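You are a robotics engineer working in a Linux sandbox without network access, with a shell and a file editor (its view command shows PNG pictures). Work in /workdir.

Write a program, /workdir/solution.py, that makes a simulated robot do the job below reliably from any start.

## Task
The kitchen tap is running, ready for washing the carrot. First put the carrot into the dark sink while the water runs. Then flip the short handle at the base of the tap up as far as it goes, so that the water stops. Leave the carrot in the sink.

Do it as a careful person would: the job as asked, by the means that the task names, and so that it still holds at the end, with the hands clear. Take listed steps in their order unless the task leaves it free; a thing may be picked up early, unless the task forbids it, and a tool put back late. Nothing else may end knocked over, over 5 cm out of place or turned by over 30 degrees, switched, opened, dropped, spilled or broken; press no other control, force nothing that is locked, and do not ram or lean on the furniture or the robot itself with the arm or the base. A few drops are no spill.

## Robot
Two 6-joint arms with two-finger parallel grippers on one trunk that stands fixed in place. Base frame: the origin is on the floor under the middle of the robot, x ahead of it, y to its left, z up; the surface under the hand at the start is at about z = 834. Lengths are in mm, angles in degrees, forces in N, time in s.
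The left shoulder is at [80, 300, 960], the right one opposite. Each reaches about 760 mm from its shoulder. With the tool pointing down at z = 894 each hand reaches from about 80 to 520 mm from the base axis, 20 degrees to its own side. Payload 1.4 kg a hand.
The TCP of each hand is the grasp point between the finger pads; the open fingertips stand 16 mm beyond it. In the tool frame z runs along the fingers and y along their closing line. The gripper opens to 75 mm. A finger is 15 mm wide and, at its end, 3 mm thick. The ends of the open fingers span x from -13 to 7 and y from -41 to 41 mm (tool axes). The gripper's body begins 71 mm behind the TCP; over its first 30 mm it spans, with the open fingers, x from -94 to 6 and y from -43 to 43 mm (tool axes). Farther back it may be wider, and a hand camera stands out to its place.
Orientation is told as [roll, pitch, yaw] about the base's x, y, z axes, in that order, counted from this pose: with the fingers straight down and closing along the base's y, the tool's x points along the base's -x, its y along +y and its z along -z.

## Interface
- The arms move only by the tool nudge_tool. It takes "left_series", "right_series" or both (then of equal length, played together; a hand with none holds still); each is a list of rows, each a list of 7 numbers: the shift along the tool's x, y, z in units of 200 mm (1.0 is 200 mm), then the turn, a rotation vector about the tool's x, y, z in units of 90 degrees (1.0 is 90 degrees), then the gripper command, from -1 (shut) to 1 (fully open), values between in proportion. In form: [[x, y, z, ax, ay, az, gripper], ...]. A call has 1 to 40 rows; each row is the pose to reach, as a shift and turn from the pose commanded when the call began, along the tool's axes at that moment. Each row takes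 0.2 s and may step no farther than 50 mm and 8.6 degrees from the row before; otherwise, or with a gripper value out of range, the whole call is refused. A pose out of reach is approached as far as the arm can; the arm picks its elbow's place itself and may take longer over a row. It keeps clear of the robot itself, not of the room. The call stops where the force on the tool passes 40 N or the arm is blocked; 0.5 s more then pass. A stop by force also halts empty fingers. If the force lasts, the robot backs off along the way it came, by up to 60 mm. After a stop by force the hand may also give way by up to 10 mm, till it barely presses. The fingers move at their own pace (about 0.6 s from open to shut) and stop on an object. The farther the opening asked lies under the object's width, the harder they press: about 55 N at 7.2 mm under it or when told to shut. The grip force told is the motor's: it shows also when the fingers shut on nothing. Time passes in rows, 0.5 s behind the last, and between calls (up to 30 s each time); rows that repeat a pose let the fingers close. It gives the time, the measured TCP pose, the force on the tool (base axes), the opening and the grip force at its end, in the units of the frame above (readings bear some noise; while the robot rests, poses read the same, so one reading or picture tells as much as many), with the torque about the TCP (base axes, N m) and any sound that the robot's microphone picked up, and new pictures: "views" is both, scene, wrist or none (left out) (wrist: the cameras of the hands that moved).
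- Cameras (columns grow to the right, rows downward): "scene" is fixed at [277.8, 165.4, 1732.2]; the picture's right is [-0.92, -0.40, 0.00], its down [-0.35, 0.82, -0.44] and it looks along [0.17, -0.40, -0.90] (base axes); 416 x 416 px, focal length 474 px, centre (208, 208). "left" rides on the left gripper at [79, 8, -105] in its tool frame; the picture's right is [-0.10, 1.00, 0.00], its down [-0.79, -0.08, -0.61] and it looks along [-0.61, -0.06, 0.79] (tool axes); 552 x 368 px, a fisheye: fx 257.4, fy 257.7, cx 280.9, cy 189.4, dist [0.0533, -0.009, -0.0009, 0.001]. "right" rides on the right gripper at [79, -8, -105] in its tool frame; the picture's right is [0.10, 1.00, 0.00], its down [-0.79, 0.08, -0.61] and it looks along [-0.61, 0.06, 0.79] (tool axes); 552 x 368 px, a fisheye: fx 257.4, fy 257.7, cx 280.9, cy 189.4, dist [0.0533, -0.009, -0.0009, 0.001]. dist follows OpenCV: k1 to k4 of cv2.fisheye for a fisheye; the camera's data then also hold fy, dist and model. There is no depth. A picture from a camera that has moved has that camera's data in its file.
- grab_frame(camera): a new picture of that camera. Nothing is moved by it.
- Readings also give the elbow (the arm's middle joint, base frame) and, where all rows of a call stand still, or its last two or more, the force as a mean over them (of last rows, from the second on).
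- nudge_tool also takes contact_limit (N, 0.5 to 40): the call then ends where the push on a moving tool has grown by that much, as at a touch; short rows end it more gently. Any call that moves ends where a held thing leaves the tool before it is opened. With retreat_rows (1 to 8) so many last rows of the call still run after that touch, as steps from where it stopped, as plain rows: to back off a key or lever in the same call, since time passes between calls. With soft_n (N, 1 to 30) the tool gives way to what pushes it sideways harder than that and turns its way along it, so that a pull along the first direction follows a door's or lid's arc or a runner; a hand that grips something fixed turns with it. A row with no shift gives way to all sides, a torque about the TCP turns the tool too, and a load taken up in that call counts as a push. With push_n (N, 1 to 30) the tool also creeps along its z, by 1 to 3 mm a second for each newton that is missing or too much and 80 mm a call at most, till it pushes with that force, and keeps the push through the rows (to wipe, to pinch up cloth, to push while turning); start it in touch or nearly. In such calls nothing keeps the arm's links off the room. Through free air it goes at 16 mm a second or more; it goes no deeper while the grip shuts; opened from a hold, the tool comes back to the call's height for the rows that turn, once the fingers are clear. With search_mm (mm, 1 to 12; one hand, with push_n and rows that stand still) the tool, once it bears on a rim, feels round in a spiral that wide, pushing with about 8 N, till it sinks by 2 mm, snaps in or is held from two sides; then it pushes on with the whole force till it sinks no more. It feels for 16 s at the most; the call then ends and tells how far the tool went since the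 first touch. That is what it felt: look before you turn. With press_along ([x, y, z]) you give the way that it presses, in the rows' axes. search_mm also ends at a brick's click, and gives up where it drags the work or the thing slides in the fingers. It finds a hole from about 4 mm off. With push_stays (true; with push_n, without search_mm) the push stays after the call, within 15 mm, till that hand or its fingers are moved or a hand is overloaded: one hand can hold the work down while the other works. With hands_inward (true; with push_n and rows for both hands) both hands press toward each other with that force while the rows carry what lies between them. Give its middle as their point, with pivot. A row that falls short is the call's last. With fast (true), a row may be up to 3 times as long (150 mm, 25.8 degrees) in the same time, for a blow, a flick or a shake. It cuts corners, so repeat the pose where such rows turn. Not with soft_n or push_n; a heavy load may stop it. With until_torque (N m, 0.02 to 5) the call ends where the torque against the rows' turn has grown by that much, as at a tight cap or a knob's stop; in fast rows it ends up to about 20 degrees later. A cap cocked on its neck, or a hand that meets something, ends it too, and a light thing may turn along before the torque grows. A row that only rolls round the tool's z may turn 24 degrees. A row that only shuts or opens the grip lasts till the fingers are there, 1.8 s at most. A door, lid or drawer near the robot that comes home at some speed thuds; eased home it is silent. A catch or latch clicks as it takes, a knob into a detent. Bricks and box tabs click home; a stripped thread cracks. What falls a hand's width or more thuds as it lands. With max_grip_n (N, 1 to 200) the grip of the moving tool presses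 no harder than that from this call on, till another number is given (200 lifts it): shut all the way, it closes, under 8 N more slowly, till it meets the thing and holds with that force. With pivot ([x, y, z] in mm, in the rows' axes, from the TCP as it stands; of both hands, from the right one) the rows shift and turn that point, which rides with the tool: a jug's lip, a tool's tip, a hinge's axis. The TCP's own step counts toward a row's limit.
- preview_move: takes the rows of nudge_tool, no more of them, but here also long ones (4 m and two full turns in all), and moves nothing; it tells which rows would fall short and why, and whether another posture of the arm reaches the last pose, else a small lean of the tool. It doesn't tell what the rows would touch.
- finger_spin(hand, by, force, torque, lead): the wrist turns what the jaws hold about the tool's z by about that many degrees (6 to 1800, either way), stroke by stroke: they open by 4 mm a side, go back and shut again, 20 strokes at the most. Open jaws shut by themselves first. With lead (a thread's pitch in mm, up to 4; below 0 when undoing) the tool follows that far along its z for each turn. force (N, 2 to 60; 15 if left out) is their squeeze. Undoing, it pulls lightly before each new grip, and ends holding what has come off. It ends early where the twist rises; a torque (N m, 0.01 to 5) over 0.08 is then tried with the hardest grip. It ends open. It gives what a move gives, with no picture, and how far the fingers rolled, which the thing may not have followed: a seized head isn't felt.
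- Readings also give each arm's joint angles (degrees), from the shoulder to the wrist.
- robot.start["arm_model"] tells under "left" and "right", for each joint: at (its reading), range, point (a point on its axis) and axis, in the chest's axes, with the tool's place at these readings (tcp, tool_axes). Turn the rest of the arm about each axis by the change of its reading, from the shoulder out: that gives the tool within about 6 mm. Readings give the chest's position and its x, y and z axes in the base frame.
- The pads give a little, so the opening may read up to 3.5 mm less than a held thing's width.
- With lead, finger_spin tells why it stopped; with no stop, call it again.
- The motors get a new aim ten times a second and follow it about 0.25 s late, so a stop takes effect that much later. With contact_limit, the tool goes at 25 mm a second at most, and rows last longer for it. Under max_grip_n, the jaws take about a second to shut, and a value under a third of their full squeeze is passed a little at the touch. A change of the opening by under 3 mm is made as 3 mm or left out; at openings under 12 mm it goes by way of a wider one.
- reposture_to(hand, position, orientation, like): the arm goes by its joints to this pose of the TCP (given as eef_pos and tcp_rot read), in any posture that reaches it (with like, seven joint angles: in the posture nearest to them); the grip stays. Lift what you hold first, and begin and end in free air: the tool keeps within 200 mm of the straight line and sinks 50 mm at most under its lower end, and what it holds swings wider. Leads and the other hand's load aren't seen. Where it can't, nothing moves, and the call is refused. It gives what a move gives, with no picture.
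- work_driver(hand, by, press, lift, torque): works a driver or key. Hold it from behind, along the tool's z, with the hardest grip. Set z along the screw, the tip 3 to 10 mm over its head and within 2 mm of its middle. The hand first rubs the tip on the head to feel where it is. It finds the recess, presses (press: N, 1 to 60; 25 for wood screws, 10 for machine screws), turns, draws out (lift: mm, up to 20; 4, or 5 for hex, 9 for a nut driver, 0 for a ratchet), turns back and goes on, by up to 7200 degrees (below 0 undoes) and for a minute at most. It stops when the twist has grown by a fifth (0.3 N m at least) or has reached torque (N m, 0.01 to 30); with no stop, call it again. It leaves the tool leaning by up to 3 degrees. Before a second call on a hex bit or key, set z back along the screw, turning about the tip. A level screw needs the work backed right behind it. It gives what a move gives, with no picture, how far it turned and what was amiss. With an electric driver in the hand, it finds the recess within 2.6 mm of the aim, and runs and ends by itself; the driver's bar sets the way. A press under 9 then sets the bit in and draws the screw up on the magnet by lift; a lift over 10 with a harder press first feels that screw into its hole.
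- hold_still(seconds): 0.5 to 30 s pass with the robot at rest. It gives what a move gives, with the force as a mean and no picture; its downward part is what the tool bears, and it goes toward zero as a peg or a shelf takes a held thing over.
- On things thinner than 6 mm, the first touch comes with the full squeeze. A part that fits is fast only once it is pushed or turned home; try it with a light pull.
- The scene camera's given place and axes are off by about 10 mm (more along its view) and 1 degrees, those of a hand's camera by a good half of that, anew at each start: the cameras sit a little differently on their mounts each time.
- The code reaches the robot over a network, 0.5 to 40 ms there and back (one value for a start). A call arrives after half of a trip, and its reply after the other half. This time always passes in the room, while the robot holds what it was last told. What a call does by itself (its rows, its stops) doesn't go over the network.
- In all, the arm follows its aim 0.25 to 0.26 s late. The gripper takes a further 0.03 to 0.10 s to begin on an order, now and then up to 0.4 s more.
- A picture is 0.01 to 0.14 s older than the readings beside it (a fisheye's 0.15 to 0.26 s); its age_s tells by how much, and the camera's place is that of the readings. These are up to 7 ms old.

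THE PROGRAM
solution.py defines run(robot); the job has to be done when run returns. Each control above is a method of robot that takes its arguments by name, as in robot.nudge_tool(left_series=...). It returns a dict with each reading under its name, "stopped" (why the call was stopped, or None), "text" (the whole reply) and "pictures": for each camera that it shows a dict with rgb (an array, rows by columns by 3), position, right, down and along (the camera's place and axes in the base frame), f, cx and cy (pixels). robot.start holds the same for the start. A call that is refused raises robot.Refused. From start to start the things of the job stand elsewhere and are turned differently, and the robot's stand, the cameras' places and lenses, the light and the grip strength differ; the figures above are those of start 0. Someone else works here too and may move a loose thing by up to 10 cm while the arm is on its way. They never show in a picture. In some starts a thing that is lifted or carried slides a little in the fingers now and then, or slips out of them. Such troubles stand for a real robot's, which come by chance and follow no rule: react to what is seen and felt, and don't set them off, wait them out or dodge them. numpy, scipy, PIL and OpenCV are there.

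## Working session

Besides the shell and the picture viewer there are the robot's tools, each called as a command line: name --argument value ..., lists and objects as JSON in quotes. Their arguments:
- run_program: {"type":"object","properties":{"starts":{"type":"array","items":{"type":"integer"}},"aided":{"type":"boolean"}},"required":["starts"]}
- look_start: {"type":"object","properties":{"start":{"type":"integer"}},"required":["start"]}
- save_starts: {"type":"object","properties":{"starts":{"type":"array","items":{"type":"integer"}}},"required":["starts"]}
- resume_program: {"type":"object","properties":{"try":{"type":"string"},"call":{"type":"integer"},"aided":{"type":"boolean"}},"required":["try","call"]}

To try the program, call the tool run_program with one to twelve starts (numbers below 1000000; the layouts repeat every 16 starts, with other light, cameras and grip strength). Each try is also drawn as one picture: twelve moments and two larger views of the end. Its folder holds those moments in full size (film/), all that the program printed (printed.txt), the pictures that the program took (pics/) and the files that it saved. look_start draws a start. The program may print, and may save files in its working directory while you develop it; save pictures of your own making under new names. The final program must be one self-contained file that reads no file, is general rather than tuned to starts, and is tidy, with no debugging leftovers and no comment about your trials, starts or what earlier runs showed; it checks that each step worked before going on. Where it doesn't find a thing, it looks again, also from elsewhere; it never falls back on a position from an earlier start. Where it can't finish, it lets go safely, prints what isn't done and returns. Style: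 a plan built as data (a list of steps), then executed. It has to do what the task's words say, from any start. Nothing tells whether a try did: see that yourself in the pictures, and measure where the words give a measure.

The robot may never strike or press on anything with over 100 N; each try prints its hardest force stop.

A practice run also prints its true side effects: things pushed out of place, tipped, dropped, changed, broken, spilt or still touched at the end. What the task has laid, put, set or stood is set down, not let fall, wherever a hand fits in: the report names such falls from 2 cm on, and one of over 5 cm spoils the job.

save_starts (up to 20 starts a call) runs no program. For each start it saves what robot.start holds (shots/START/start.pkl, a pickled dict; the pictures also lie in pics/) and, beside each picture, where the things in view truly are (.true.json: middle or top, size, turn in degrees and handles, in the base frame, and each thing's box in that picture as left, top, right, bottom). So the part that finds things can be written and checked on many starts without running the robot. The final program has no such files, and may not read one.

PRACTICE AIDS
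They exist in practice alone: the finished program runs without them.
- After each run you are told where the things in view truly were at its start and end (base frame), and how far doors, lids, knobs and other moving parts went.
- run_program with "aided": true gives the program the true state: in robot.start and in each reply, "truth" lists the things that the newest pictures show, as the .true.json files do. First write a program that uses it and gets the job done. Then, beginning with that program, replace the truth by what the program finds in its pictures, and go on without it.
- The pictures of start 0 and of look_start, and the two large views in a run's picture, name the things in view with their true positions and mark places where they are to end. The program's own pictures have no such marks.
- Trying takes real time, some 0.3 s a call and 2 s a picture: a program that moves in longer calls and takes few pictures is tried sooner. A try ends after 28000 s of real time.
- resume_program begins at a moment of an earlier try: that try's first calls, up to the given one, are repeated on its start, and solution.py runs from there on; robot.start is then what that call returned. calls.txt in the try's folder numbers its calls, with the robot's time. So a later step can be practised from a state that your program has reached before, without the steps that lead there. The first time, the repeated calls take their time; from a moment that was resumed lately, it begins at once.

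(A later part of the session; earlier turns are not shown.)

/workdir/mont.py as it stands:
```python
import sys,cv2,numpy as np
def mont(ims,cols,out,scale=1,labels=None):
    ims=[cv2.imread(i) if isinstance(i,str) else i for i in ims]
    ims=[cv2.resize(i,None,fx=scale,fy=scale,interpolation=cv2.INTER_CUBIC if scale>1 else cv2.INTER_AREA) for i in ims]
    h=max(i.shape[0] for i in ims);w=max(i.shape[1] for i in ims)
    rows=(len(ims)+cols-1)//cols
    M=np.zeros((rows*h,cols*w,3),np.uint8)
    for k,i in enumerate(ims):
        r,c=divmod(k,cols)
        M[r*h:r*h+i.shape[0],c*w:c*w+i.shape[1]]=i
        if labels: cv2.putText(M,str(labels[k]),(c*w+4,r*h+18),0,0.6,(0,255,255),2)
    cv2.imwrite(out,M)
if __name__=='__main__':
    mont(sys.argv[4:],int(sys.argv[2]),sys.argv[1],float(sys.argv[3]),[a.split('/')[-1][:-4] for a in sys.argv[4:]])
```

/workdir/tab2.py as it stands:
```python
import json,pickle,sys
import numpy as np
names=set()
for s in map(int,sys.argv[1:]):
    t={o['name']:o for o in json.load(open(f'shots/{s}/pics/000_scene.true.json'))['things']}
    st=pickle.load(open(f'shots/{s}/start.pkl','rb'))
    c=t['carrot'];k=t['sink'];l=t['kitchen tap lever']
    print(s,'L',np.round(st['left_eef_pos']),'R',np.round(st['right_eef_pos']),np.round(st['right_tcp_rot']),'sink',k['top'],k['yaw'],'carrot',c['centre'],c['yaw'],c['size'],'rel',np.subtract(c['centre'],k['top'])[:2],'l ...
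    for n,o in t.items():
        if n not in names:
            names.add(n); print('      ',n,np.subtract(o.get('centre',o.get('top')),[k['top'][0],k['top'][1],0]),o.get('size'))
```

View /workdir/tmp/rights.png

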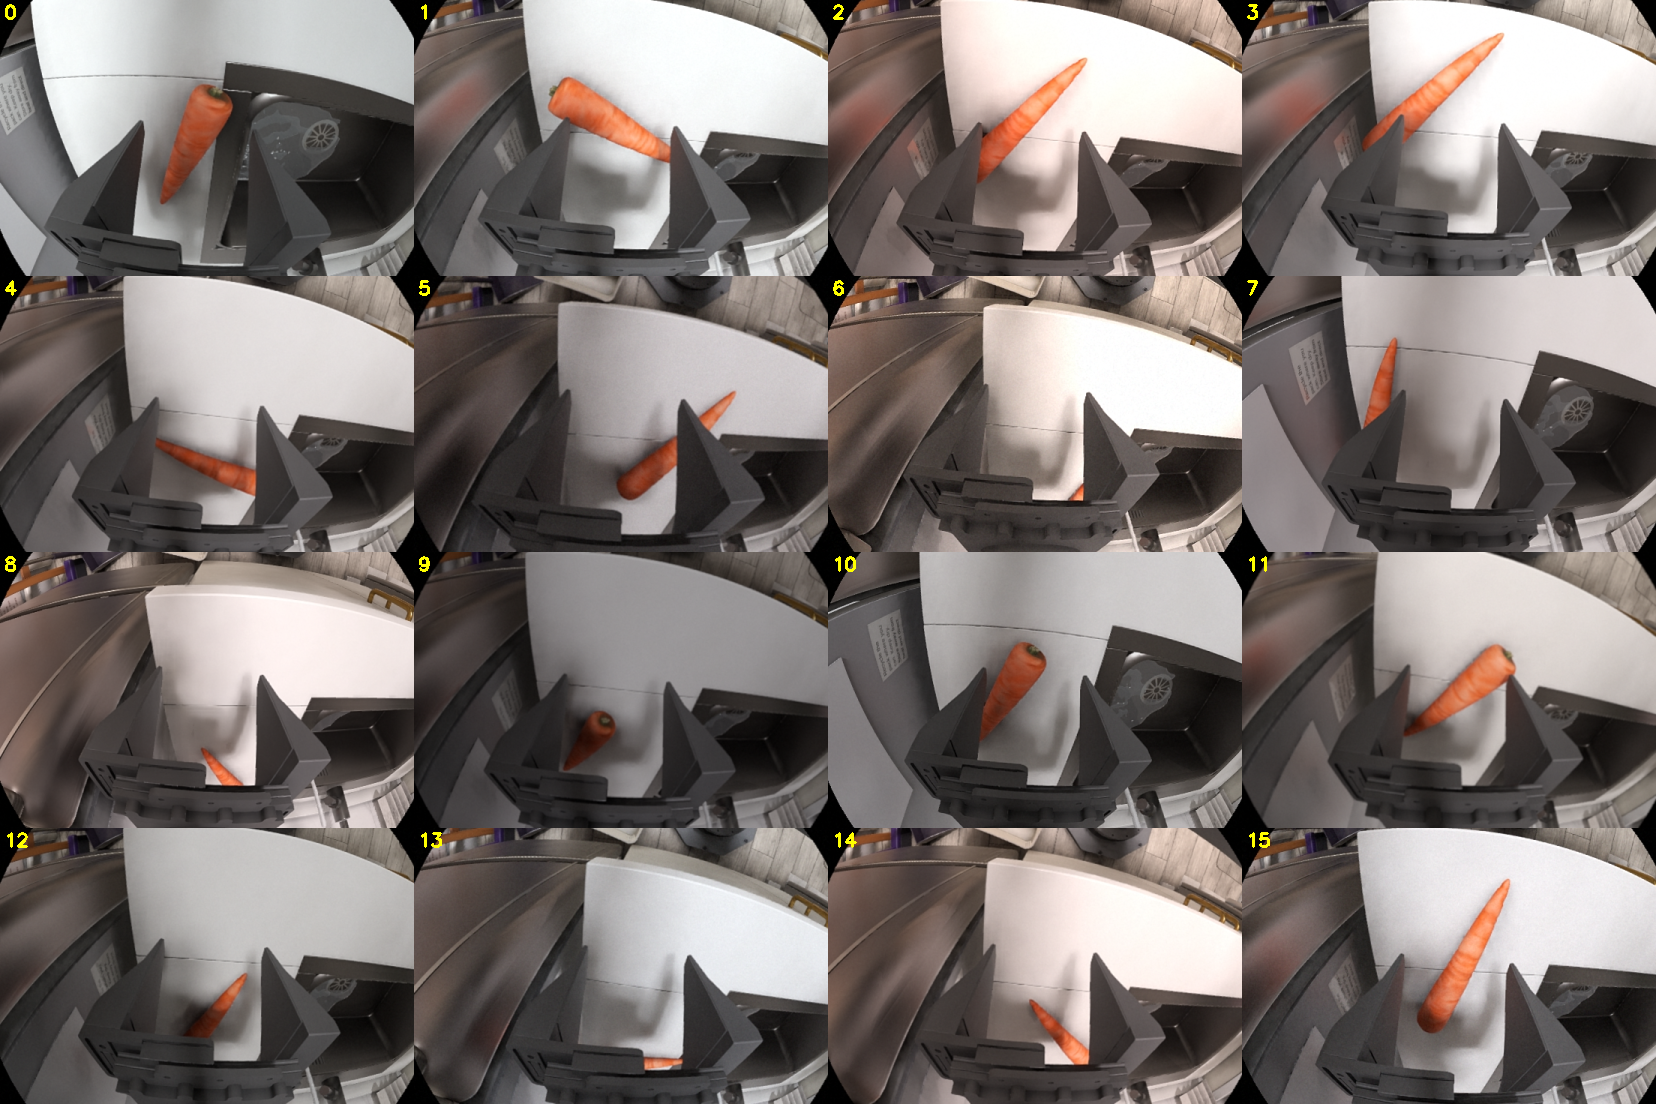

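```bash
cd /workdir; cat > base.py <<'E'
import numpy as np, cv2, pickle, time
from scipy.spatial.transform import Rotation as Rot
R0=np.diag([-1.,1,-1])
def rot_of(rpy): return Rot.from_euler('xyz',rpy,degrees=True).as_matrix()@R0
def rpy_of(R): return Rot.from_matrix(R@R0).as_euler('xyz',degrees=True)
def tool(az,tilt,roll=0):
    return Rot.from_euler('z',az,degrees=True).as_matrix()@Rot.from_euler('y',-tilt,degrees=True).as_matrix()@Rot.from_euler('z',roll,degrees=True).as_matrix()@R0
class Rig:
    def __init__(s,robot):
        s.robot=robot; s.r=dict(robot.start); s.grip={'left':1.,'right':1.}; s.log=[]
    def upd(s,r):
        s.r.update(r); return r
    def pose(s,h): return np.array(s.r[h+'_eef_pos'],float),rot_of(s.r[h+'_tcp_rot'])
    def rows(s,h,way,step=35,ang=7):
        p0,Q0=s.pose(h); rows=[]; p,Q=p0,Q0
        for p1,Q1 in way:
            p1=np.array(p1,float); rv=Rot.from_matrix(Q.T@Q1).as_rotvec()
            n=int(max(1,np.ceil(np.linalg.norm(p1-p)/step),np.ceil(np.degrees(np.linalg.norm(rv))/ang)))
            for k in range(1,n+1):
                pk=p+(p1-p)*k/n; Qk=Q@Rot.from_rotvec(rv*k/n).as_matrix()
                rows.append([*(Q0.T@(pk-p0)/200),*(Rot.from_matrix(Q0.T@Qk).as_rotvec(degrees=True)/90),s.grip[h]])
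            p,Q=p1,Q1
        return [[float(v) for v in r] for r in rows]
    def go(s,h,p,Q,step=35,**kw):
        r=s.upd(s.robot.nudge_tool(**{h+'_series':s.rows(h,[(p,Q)],step)},**kw))
        pm,Qm=s.pose(h)
        print(h,'go',np.round(p),'err',np.round(pm-p,1),np.round(Rot.from_matrix(Qm@Q.T).as_rotvec(degrees=True),1),'F',r[h+'_force'],'q',r[h+'_joint angles'],r['stopped'])
        return r
    def setgrip(s,h,g,**kw):
        s.grip[h]=g
        return s.upd(s.robot.nudge_tool(**{h+'_series':[[0,0,0,0,0,0,g]]},**kw))
    def snap(s,cam,tag=''):
        r=s.robot.grab_frame(camera=cam)
        s.log.append(dict(tag=tag,cam=cam,pic=r['pictures'][cam],read={k:v for k,v in s.r.items() if k not in('pictures','text')}))
        pickle.dump(s.log,open('log.pkl','wb'))
        return r['pictures'][cam]
E
cat base.py > solution.py; cat >> solution.py <<'E'
def run(robot):
    g=Rig(robot)
    t={o['name']:o for o in robot.start['truth']}
    S=np.array(t['sink']['top']); S[2]=0
    H=np.array(t['kitchen tap lever']['handles'][0])
    p,Q=g.pose('right'); r=g.go('right',p+[0,0,120],Q); print(r['text'])
    g.snap('right')
    g.go('right',[330,-240,1020],tool(0,20)); g.snap('right')
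    g.go('right',[330,-240,1020],tool(0,40)); g.snap('right')
    p,Q=g.pose('left'); g.go('left',p+[0,0,100],Q)
    g.go('left',S+[-130,130,1000],tool(-30,30)); g.snap('left'); r=robot.grab_frame(camera='scene'); print(r.keys()); print(r['text'])
    g.go('left',S+[-50,80,980],tool(-30,45)); g.snap('left')
    d=np.array([.72,-.69,0])
    g.go('left',H-d*120+[0,0,60],tool(-40,60)); g.snap('left'); g.snap('scene')
    g.go('left',H-d*70+[0,0,30],tool(-40,60)); g.snap('left')
    g.go('left',H-d*100+[0,0,40],tool(-40,85,80)); g.snap('left'); g.snap('scene')
    g.go('left',H-d*60+[0,0,15],tool(-40,85,80)); g.snap('left')
    g.go('left',H-d*120+[0,0,50],tool(-40,70,0))
    g.go('left',H-d*100+[0,0,40],tool(-40,85,-80)); g.snap('left'); g.snap('scene')
    g.go('left',H-d*60+[0,0,15],tool(-40,85,-80)); g.snap('left')
E
```

```text
(no output)
```

run_program --starts '[6]' --aided true

```text
start 6: the program ran to its end; ended at 21 s after 28 calls; force stops 0; side effects: none; picture: runs/002_start6/film.png
truly, at the start (base frame, mm): carrot middle [516.0, -216.0, 850.0], turned -8.0 degrees; sink top [524.0, 68.0, 661.0], turned -90.0 degrees; kitchen tap lever middle [672.0, 18.0, 883.0], turned to 35.0 degrees (shut 0.0, open 35.0); laundry soap bottle middle [465.0, 408.0, 916.0], turned -80.0 degrees; air freshener pot middle [485.0, 520.0, 990.0], turned -90.0 degrees; middle fridge door middle [309.0, -654.0, 834.0], turned to 0.0 degrees (shut 0.0, open 92.0); pothos plant middle [590.0, 538.0, 1116.0], turned -90.0 degrees; sink plug middle [600.0, -100.0, 676.0], turned -90.0 degrees; kitchen tap spout middle [648.0, -7.0, 1072.0], turned to 0.0 degrees (shut 0.0, open -45.0)
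truly, at the end (base frame, mm): carrot middle [516.0, -216.0, 850.0], turned -8.0 degrees; sink top [524.0, 68.0, 661.0], turned -90.0 degrees; kitchen tap lever middle [672.0, 18.0, 883.0], turned to 35.0 degrees (shut 0.0, open 35.0); kitchen tap spout middle [648.0, -7.0, 1072.0], turned to 0.0 degrees (shut 0.0, open -45.0); sink plug middle [600.0, -100.0, 676.0], turned -90.0 degrees; sponge middle [865.0, 75.0, 1025.0]; dish soap bottle middle [875.0, 193.0, 1129.0], turned -89.0 degrees; laundry soap bottle middle [465.0, 408.0, 916.0], turned -80.0 degrees; spray bottle middle [878.0, 300.0, 1147.0], turned -90.0 degrees
truly, parts that move: kitchen tap lever turns from 0 (shut) to 35 (open) degrees: 35 at the start, 35 to 35 on the way, 35 at the end; middle fridge door turns from 0 (shut) to 92 (open) degrees: 0 at the start, 0 to 0 on the way, 0 at the end; kitchen tap spout turns from 0 (shut) to -45 (open) degrees: 0 at the start, 0 to 0 on the way, 0 at the end
.] err [-0.6 -0.1 -3.1] [-0.   0.6  0. ] F [-2.2, 0.5, -2.6] q [0.2, 4.3, 0.0, 95.3, 80.7, 90.4, -0.4] None
time: 1.4
left_eef_pos: [393.5, 300.5, 889.2]
left_tcp_rot: [0.4, 0.9, -0.4]
left_force: [0.1, 0.8, -0.6]
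left_wrist_torque: [0.0, -0.02, -0.01]
left_gripper_width: 75.0
left_grip_force: 0.0
left_joint angles: [0.1, 26.6, 0.0, 92.6, 61.7, 90.4, -0.3]
left_elbow: [198.1, 300.0, 1196.2]
right_eef_pos: [306.2, -300.4, 1001.6]
right_tcp_rot: [-0.4, 0.3, 0.6]
right_force: [-2.2, 0.5, -2.6]
right_wrist_torque: [0.0, -0.07, 0.0]
right_gripper_width: 75.0
right_grip_force: 0.0
right_joint angles: [0.2, 4.3, 0.0, 95.3, 80.7, 90.4, -0.4]
right_elbow: [100.1, -300.2, 1223.0]
right joints allow a turn about the tool's z of: [120.0, -120.0]
chest position: [0.0, -0.0, 960.1]
chest axes: [[1.0, 0.0, 0.0], [0.0, 1.0, 0.0], [0.0, 0.0, 1.0]]
right go [ 330 -240 1020] err [ 0.8 -0.3  2.9] [0.3 0.  0.2] F [-0.8, -1.4, 0.2] q [13.0, -6.9, 0.0, 101.1, 66.2, 94.1, 12.1] None
right go [ 330 -240 1020] err [-0.1  0.1  0.9] [-0.2 -0.3 -0.1] F [2.8, 0.8, 1.4] q [17.2, -25.0, 0.0, 120.9, 45.1, 101.2, 13.3] None
left go [394. 301. 989.] err [-1.3  0.1 -6. ] [0.  0.9 0. ] F [-3.7, -0.4, -4.0] q [0.1, 25.3, 0.0, 73.3, 83.3, 90.4, -0.3] None
left go [ 394.  198. 1000.] err [0.5 2.2 5.2] [ 0.3 -0.4  0.6] F [-0.8, -0.1, -1.2] q [14.9, -0.9, 0.0, 102.0, 49.3, 83.1, -12.9] None
dict_keys(['stopped', 'text', 'taken', 'truth', 'pictures'])
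taken
left go [474. 148. 980.] err [-0.8 -1.3  6.9] [-0.1 -0.9 -0.2] F [0.3, 0.3, 2.1] q [18.1, 6.8, 0.0, 105.0, 23.0, 81.6, -8.8] None
left go [555.  71. 946.] err [-2.1  2.2 -3.6] [-0.   1.   0.6] F [-1.0, -0.1, 1.1] q [20.5, 24.9, 0.0, 101.0, -3.6, 73.4, -9.4] None
left go [591.  36. 916.] err [ 0.3 -1.9 -0.2] [-0.2  0.  -0.9] F [-9.9, 4.4, 1.6] q [22.9, 37.1, 0.0, 88.9, -4.8, 74.4, -9.1] None
left go [569.  57. 926.] err [ 2.1 -5.8  5.5] [-0.1 -1.1 -0.3] F [1.0, -0.3, 2.8] q [14.8, 42.3, 0.0, 113.4, -61.3, 64.6, 77.4] None
left go [598.  29. 901.] err [-0.9  5.7 -1.7] [ 0.1 -0.4  0.3] F [-6.5, 2.5, 4.9] q [16.1, 51.1, 0.0, 104.4, -60.3, 66.5, 77.6] None
left go [555.  71. 936.] err [ 4.  -3.1 -5.9] [-0.4  0.9  0.1] F [3.9, -0.5, -2.1] q [19.7, 26.5, 0.0, 110.9, -25.8, 70.8, -6.5] None
left go [569.  57. 926.] err [-0.4  1.2  8. ] [ 0.1 -0.2  0.3] F [1.1, 0.0, 4.3] q [25.6, 36.7, 0.0, 123.0, -64.7, 76.1, -81.4] None
left go [598.  29. 901.] err [-3.6  1.  -3.5] [ 0.2  0.2 -0.3] F [-5.8, 2.6, 3.5] q [27.2, 47.6, 0.0, 112.6, -64.8, 77.0, -81.3] None
```

```bash
cd /workdir; ls runs/002_start6 runs/002_start6/*/; cat runs/002_start6/calls.txt | cut -c1-150 | head -12; python3 -c "
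from mont import *
import pickle
L=pickle.load(open('runs/002_start6/log.pkl','rb'))
mont([l['pic']['rgb'][:,:,::-1].copy() for l in L if l['cam']!='scene'],3,'tmp/a.png',1,[i for i,l in enumerate(L) if l['cam']!='scene'])
mont([l['pic']['rgb'][:,:,::-1].copy() for l in L if l['cam']=='scene'],3,'tmp/b.png',1.4)
"
```

```text
runs/002_start6:
calls.txt
film
film.png
log.pkl
pics
printed.txt
solution.py

runs/002_start6/film/:
00_0s.png
01_7s.png
02_7s.png
03_7s.png
04_10s.png
05_10s.png
06_14s.png
07_14s.png
08_20s.png
09_21s.png
10_21s.png
11_21s.png

runs/002_start6/pics/:
000_left.json
000_left.png
000_right.json
000_right.png
000_scene.json
000_scene.png
002_right.json
002_right.png
004_right.json
004_right.png
006_right.json
006_right.png
010_left.json
010_left.png
011_scene.json
011_scene.png
013_left.json
013_left.png
015_left.json
015_left.png
016_scene.json
016_scene.png
018_left.json
018_left.png
020_left.json
020_left.png
021_scene.json
021_scene.png
023_left.json
023_left.png
027_left.json
027_left.png
028_scene.json
028_scene.png
030_left.json
030_left.png
1 1.4 s nudge_tool
2 1.4 s grab_frame
3 2.5 s nudge_tool
4 2.5 s grab_frame
5 3.7 s nudge_tool
6 3.7 s grab_frame
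7 4.8 s nudge_tool
8 7.0 s nudge_tool
9 7.0 s grab_frame
10 7.0 s grab_frame
11 8.2 s nudge_tool
12 8.2 s grab_frame
```

View /workdir/tmp/a.png

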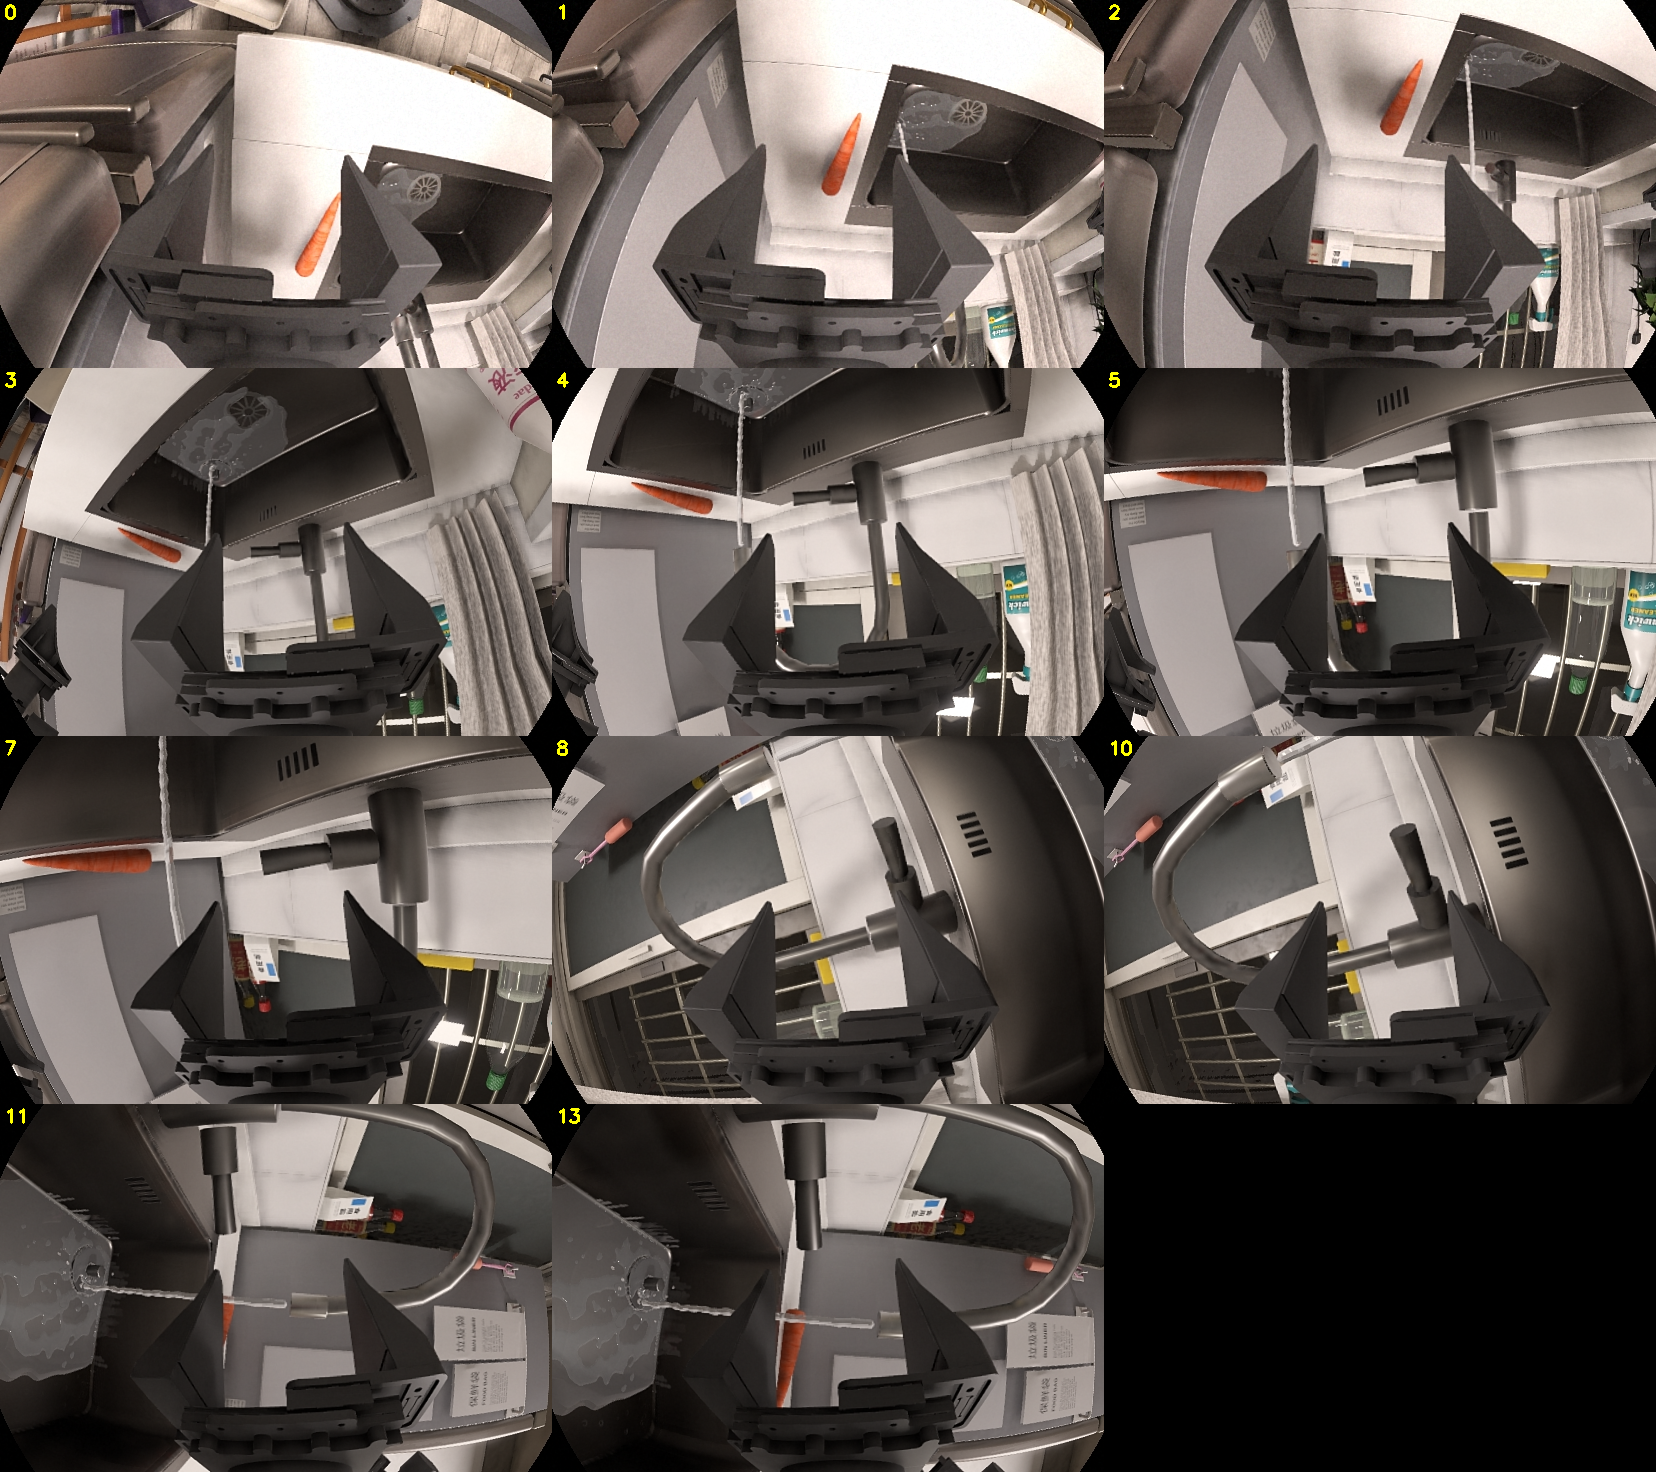

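View /workdir/runs/002_start6/film.png

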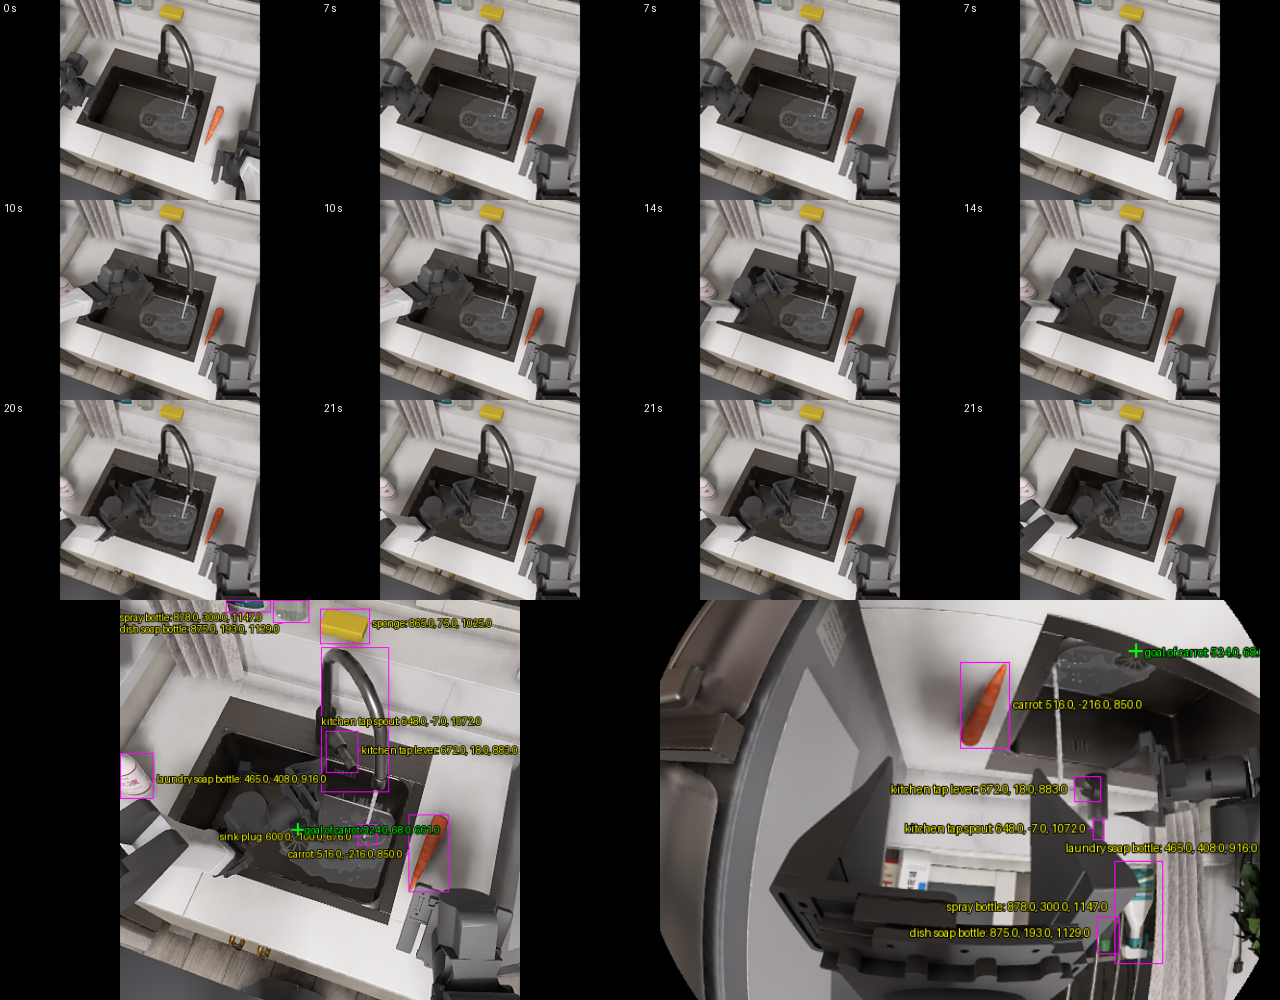

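save_starts --starts '[16,17,18,19,20,21,22,23,24,25,26,27,28,29,30,31,32,33,34,35]'

```text
shots/16: start.pkl, pics/000_scene.true.json, pics/000_right.true.json, pics/000_left.true.json
shots/17: start.pkl, pics/000_scene.true.json, pics/000_right.true.json, pics/000_left.true.json
shots/18: start.pkl, pics/000_scene.true.json, pics/000_right.true.json, pics/000_left.true.json
shots/19: start.pkl, pics/000_scene.true.json, pics/000_right.true.json, pics/000_left.true.json
shots/20: start.pkl, pics/000_scene.true.json, pics/000_right.true.json, pics/000_left.true.json
shots/21: start.pkl, pics/000_scene.true.json, pics/000_right.true.json, pics/000_left.true.json
shots/22: start.pkl, pics/000_scene.true.json, pics/000_right.true.json, pics/000_left.true.json
shots/23: start.pkl, pics/000_scene.true.json, pics/000_right.true.json, pics/000_left.true.json
shots/24: start.pkl, pics/000_scene.true.json, pics/000_right.true.json, pics/000_left.true.json
shots/25: start.pkl, pics/000_scene.true.json, pics/000_right.true.json, pics/000_left.true.json
shots/26: start.pkl, pics/000_scene.true.json, pics/000_right.true.json, pics/000_left.true.json
shots/27: start.pkl, pics/000_scene.true.json, pics/000_right.true.json, pics/000_left.true.json
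shots/28: start.pkl, pics/000_scene.true.json, pics/000_right.true.json, pics/000_left.true.json
shots/29: start.pkl, pics/000_scene.true.json, pics/000_right.true.json, pics/000_left.true.json
shots/30: start.pkl, pics/000_scene.true.json, pics/000_right.true.json, pics/000_left.true.json
shots/31: start.pkl, pics/000_scene.true.json, pics/000_right.true.json, pics/000_left.true.json
shots/32: start.pkl, pics/000_scene.true.json, pics/000_right.true.json, pics/000_left.true.json
shots/33: start.pkl, pics/000_scene.true.json, pics/000_right.true.json, pics/000_left.true.json
shots/34: start.pkl, pics/000_scene.true.json, pics/000_right.true.json, pics/000_left.true.json
shots/35: start.pkl, pics/000_scene.true.json, pics/000_right.true.json, pics/000_left.true.json
```

save_starts --starts '[36,37,38,39,40,41,42,43,44,45,46,47,48,49,50,51,52,53,54,55]'

```text
shots/36: start.pkl, pics/000_scene.true.json, pics/000_right.true.json, pics/000_left.true.json
shots/37: start.pkl, pics/000_scene.true.json, pics/000_right.true.json, pics/000_left.true.json
shots/38: start.pkl, pics/000_scene.true.json, pics/000_right.true.json, pics/000_left.true.json
shots/39: start.pkl, pics/000_scene.true.json, pics/000_right.true.json, pics/000_left.true.json
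shots/40: start.pkl, pics/000_scene.true.json, pics/000_right.true.json, pics/000_left.true.json
shots/41: start.pkl, pics/000_scene.true.json, pics/000_right.true.json, pics/000_left.true.json
shots/42: start.pkl, pics/000_scene.true.json, pics/000_right.true.json, pics/000_left.true.json
shots/43: start.pkl, pics/000_scene.true.json, pics/000_right.true.json, pics/000_left.true.json
shots/44: start.pkl, pics/000_scene.true.json, pics/000_right.true.json, pics/000_left.true.json
shots/45: start.pkl, pics/000_scene.true.json, pics/000_right.true.json, pics/000_left.true.json
shots/46: start.pkl, pics/000_scene.true.json, pics/000_right.true.json, pics/000_left.true.json
shots/47: start.pkl, pics/000_scene.true.json, pics/000_right.true.json, pics/000_left.true.json
shots/48: start.pkl, pics/000_scene.true.json, pics/000_right.true.json, pics/000_left.true.json
shots/49: start.pkl, pics/000_scene.true.json, pics/000_right.true.json, pics/000_left.true.json
shots/50: start.pkl, pics/000_scene.true.json, pics/000_right.true.json, pics/000_left.true.json
shots/51: start.pkl, pics/000_scene.true.json, pics/000_right.true.json, pics/000_left.true.json
shots/52: start.pkl, pics/000_scene.true.json, pics/000_right.true.json, pics/000_left.true.json
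shots/53: start.pkl, pics/000_scene.true.json, pics/000_right.true.json, pics/000_left.true.json
shots/54: start.pkl, pics/000_scene.true.json, pics/000_right.true.json, pics/000_left.true.json
shots/55: start.pkl, pics/000_scene.true.json, pics/000_right.true.json, pics/000_left.true.json
```

```bash
cd /workdir; cat > vis.py <<'E'
import numpy as np, cv2, json, pickle, glob, os
from mont import mont
def project(pic,P):
    P=np.asarray(P,float); A=np.array([pic['right'],pic['down'],pic['along']])
    c=(P-np.asarray(pic['position']))@A.T
    if pic.get('model')=='fisheye':
        r=np.hypot(c[...,0],c[...,1])+1e-9; th=np.arctan2(r,c[...,2]); k=pic['dist']
        t2=th*th; d=th*(1+t2*(k[0]+t2*(k[1]+t2*(k[2]+t2*k[3]))))
        return np.stack([pic['cx']+pic['f']*d*c[...,0]/r,pic['cy']+pic['fy']*d*c[...,1]/r],-1)
    return np.stack([pic['cx']+pic['f']*c[...,0]/c[...,2],pic['cy']+pic['f']*c[...,1]/c[...,2]],-1)
def rays(pic,uv):
    uv=np.asarray(uv,float); x=(uv[...,0]-pic['cx'])/pic['f']; y=(uv[...,1]-pic['cy'])/pic.get('fy',pic['f'])
    if pic.get('model')=='fisheye':
        d=np.hypot(x,y)+1e-9; th=d.copy(); k=pic['dist']
        for _ in range(8):
            t2=th*th; th=d/(1+t2*(k[0]+t2*(k[1]+t2*(k[2]+t2*k[3]))))
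        c=np.stack([np.sin(th)*x/d,np.sin(th)*y/d,np.cos(th)],-1)
    else:
        c=np.stack([x,y,np.ones_like(x)],-1); c/=np.linalg.norm(c,axis=-1,keepdims=True)
    return c@np.array([pic['right'],pic['down'],pic['along']])
def load(s):
    st=pickle.load(open(f'shots/{s}/start.pkl','rb'))
    t={o['name']:o for o in json.load(open(f'shots/{s}/pics/000_scene.true.json'))['things']}
    return st,t
def starts(): return sorted(int(os.path.basename(d)) for d in glob.glob('shots/*'))
E
python3 tab2.py $(seq 16 23) | cut -c1-140; python3 - <<'E'
from vis import *
ims=[]
for s in starts():
    st,t=load(s); S=np.array(t['sink']['top']); pic=st['pictures']['scene']
    X,Y=np.meshgrid(np.arange(400,-400,-1.),np.arange(550,-550,-1.),indexing='ij')
    uv=project(pic,np.stack([X+S[0],Y+S[1],X*0+834],-1)).astype(np.float32)
    im=cv2.remap(pic['rgb'],uv[...,0],uv[...,1],cv2.INTER_LINEAR).astype(np.float16)
    im[(uv.min(-1)<0)|(uv.max(-1)>415)]=np.nan
    ims.append(im[::2,::2])
M=np.nan_to_num(np.nanmedian(np.array(ims).astype(np.float32),0)).astype(np.uint8)[:,:,::-1]
M=cv2.resize(M,None,fx=2,fy=2)
for v in range(-500,600,100):
    cv2.line(M,(550-v,0),(550-v,799),(0,200,0),1); cv2.putText(M,str(v),(552-v,12),0,.4,(0,255,255))
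    cv2.line(M,(0,400-v),(1099,400-v),(0,200,0),1); cv2.putText(M,str(v),(2,398-v),0,.4,(0,255,255))
cv2.imwrite('tmp/a.png',M)
E
```

```text
16 L [307. 298. 886.] R [ 398. -298.  885.] [ 0. -0.  0.] sink [524.0, -32.0, 661.0] -90.0 carrot [456.0, -312.0, 850.0] 162.0 [167.0, 33.0,
       carrot [ -68. -280.  850.] [167.0, 33.0, 32.0]
       sink [  0.   0. 661.] [434.0, 277.0]
       kitchen tap lever [148. -50. 883.] None
       laundry soap bottle [-59. 340. 916.] [72.0, 52.0, 165.0]
       air freshener pot [-39. 452. 990.] [64.0, 64.0, 60.0]
       sink plug [  76. -168.  676.] [72.0, 72.0, 30.0]
       pothos plant [  66.  470. 1116.] [221.0, 220.0, 311.0]
       kitchen tap spout [ 124.  -75. 1072.] None
17 L [396. 298. 886.] R [ 384. -220.  886.] [0. 0. 1.] sink [574.0, 118.0, 661.0] -90.0 carrot [414.0, -204.0, 850.0] -122.0 [167.0, 33.0, 3
       middle fridge door [-215. -722.  834.] None
       left sink cabinet door [-245.  213.  448.] None
18 L [398. 297. 886.] R [ 387. -220.  885.] [0. 0. 0.] sink [574.0, 118.0, 661.0] -90.0 carrot [402.0, -237.0, 850.0] -36.0 [167.0, 33.0, 32
       umbrella magnet [-246. -612. 1228.] [75.0, 75.0, 4.0]
19 L [399. 303. 886.] R [ 389. -222.  886.] [ 0. -0.  0.] sink [574.0, 118.0, 661.0] -90.0 carrot [380.0, -249.0, 850.0] -42.0 [167.0, 33.0,
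20 L [400. 298. 886.] R [ 388. -222.  885.] [ 0. -0.  0.] sink [574.0, 118.0, 661.0] -90.0 carrot [489.0, -208.0, 850.0] 73.0 [167.0, 33.0, 
21 L [395. 298. 889.] R [ 309. -300.  885.] [-0. -1.  1.] sink [524.0, 68.0, 661.0] -90.0 carrot [373.0, -234.0, 850.0] -33.0 [167.0, 33.0, 
22 L [395. 299. 890.] R [ 307. -298.  884.] [ 0. -0.  1.] sink [524.0, 68.0, 661.0] -90.0 carrot [516.0, -216.0, 850.0] -8.0 [167.0, 33.0, 3
23 L [307. 298. 885.] R [ 397. -297.  885.] [0. 0. 1.] sink [524.0, 18.0, 661.0] -90.0 carrot [443.0, -375.0, 850.0] -13.0 [167.0, 33.0, 32.
       chiller drawer [ -31. -707.  750.] None<stdin>:10: RuntimeWarning: All-NaN slice encountered
```

View /workdir/tmp/a.png

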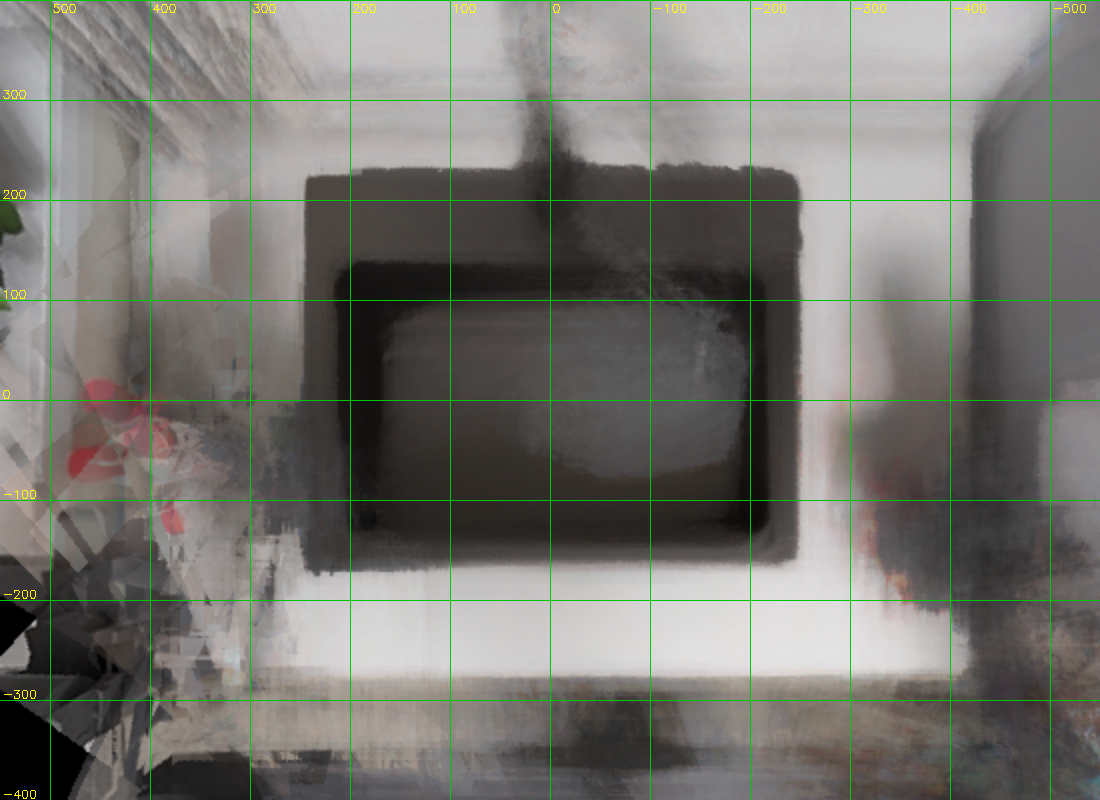

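```bash
cd /workdir; python3 - <<'E'
from vis import *
from base import *
ims=[]
for s in [0,1,2,3,5,6,7,8,9,10,13,15]:
    st,t=load(s); h='right'; pic=st['pictures'][h]; p=np.array(st[h+'_eef_pos']); Q=rot_of(st[h+'_tcp_rot'])
    print(s,np.round(Q.T@(pic['position']-p),1),np.round(Q.T@pic['along'],3),np.round(Q.T@pic['right'],3),pic['f'],pic['cx'],pic['cy'],pic['dist'])
    im=np.clip(255*(pic['rgb'][:,:,::-1]/255.)**.7,0,255).astype(np.uint8).copy()
    for P in [(7,37.5,16),(7,-37.5,16),(-13,37.5,16),(-13,-37.5,16),(0,0,0),(6,43,-71),(6,-43,-71)]:
        u=project(pic,p+Q@np.array(P,float)); cv2.circle(im,tuple(int(round(v)) for v in u),2,(0,255,0),-1)
    ims.append(im[110:,40:500])
mont(ims,4,'tmp/a.png',.9)
E
```

```text
0 [  79.4   -7.3 -104.7] [-0.61   0.058  0.79 ] [0.096 0.995 0.001] 257.4 280.9 189.4 [ 0.0533 -0.009  -0.0009  0.001 ]
1 [  78.9   -7.9 -104.9] [-0.609  0.061  0.791] [ 0.099  0.995 -0.001] 257.4 280.9 189.4 [ 0.0533 -0.009  -0.0009  0.001 ]
2 [  78.8   -8.2 -105. ] [-0.609  0.058  0.791] [0.097 0.995 0.001] 257.4 280.9 189.4 [ 0.0533 -0.009  -0.0009  0.001 ]
3 [  78.7   -7.8 -105.1] [-0.608  0.06   0.792] [0.098 0.995 0.   ] 257.4 280.9 189.4 [ 0.0533 -0.009  -0.0009  0.001 ]
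5 [  79.4   -7.4 -104.7] [-0.609  0.061  0.791] [ 0.098  0.995 -0.001] 257.4 280.9 189.4 [ 0.0533 -0.009  -0.0009  0.001 ]
6 [  79.8   -7.4 -104.4] [-0.61  0.06  0.79] [0.097 0.995 0.   ] 257.4 280.9 189.4 [ 0.0533 -0.009  -0.0009  0.001 ]
7 [  79.5   -8.3 -104.8] [-0.61   0.062  0.79 ] [ 0.099  0.995 -0.001] 257.4 280.9 189.4 [ 0.0533 -0.009  -0.0009  0.001 ]
8 [  78.9   -7.4 -105. ] [-0.61   0.058  0.79 ] [0.097 0.995 0.001] 257.4 280.9 189.4 [ 0.0533 -0.009  -0.0009  0.001 ]
9 [  80.    -7.8 -104.8] [-0.609  0.058  0.791] [0.096 0.995 0.   ] 257.4 280.9 189.4 [ 0.0533 -0.009  -0.0009  0.001 ]
10 [  79.3   -7.4 -104.9] [-0.61   0.059  0.791] [ 0.096  0.995 -0.001] 257.4 280.9 189.4 [ 0.0533 -0.009  -0.0009  0.001 ]
13 [  78.8   -8.5 -104.9] [-0.61  0.06  0.79] [0.098 0.995 0.   ] 257.4 280.9 189.4 [ 0.0533 -0.009  -0.0009  0.001 ]
15 [  79.4   -7.8 -104.9] [-0.61  0.06  0.79] [ 0.098  0.995 -0.001] 257.4 280.9 189.4 [ 0.0533 -0.009  -0.0009  0.001 ]
```

View /workdir/tmp/a.png

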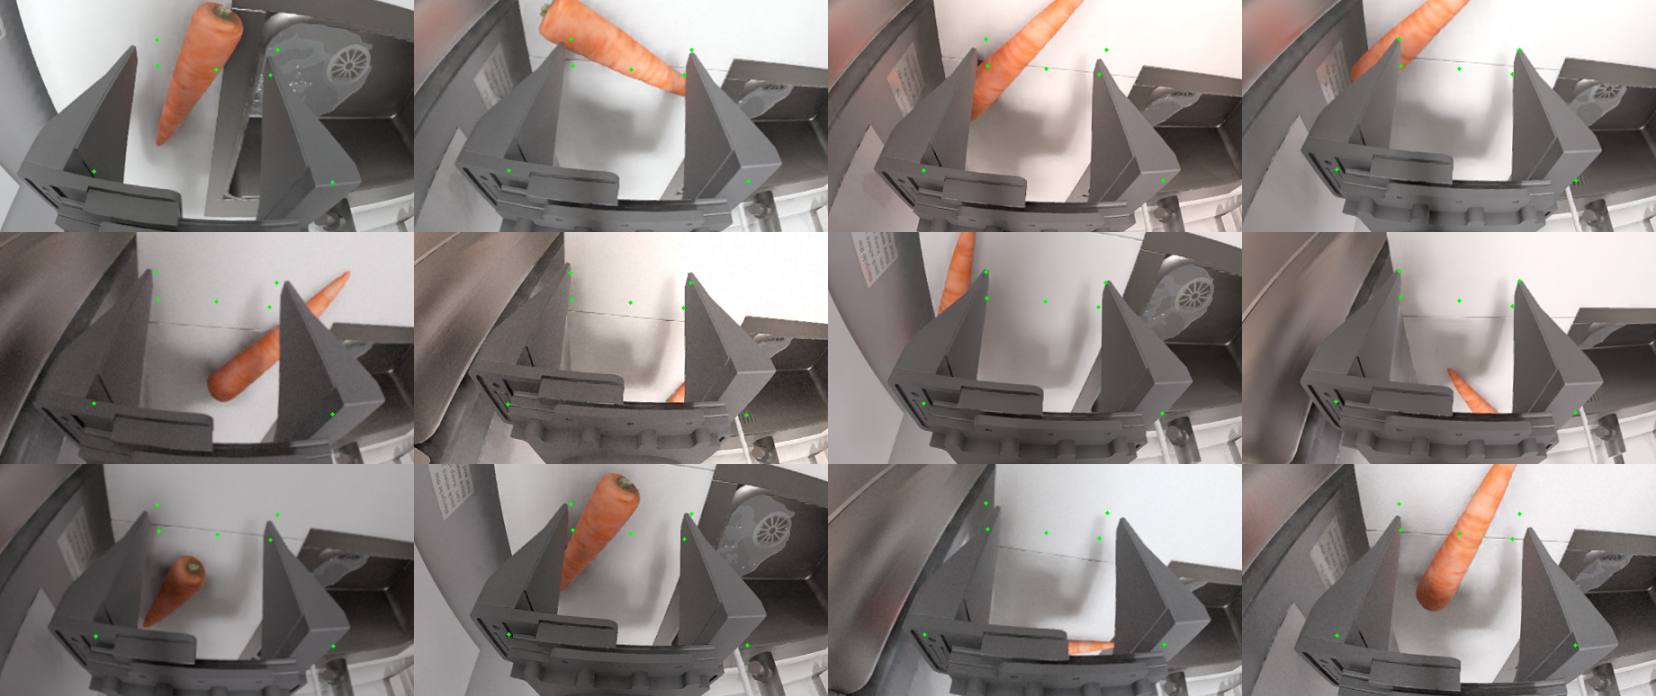

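```bash
cd /workdir; cat base.py > solution.py; cat >> solution.py <<'E'
def run(robot):
    g=Rig(robot)
    p,Q=g.pose('right'); g.go('right',p+[0,0,60],Q)
    g.go('right',[290,-220,900],tool(0,0))
    for v in (1,0.3,-0.4,-1):
        g.setgrip('right',v); robot.hold_still(seconds=.5); g.snap('right',f'grip{v}'); print(g.r['right_gripper_width'])
    g.setgrip('right',1)
    g.go('right',[330,-130,920],tool(0,0))
    p,Q=g.pose('left'); g.go('left',p+[-40,0,120],Q)
    g.go('left',[380,170,1070],tool(-85,75))
    for y in (0,60,100,-70):
        Q=tool(0,0,y)
        g.go('right',np.array([374,-130,920])+44*Q[:,0],Q); g.snap('left',f'yaw{y}'); g.snap('scene')
E
```

```text
(no output)
```

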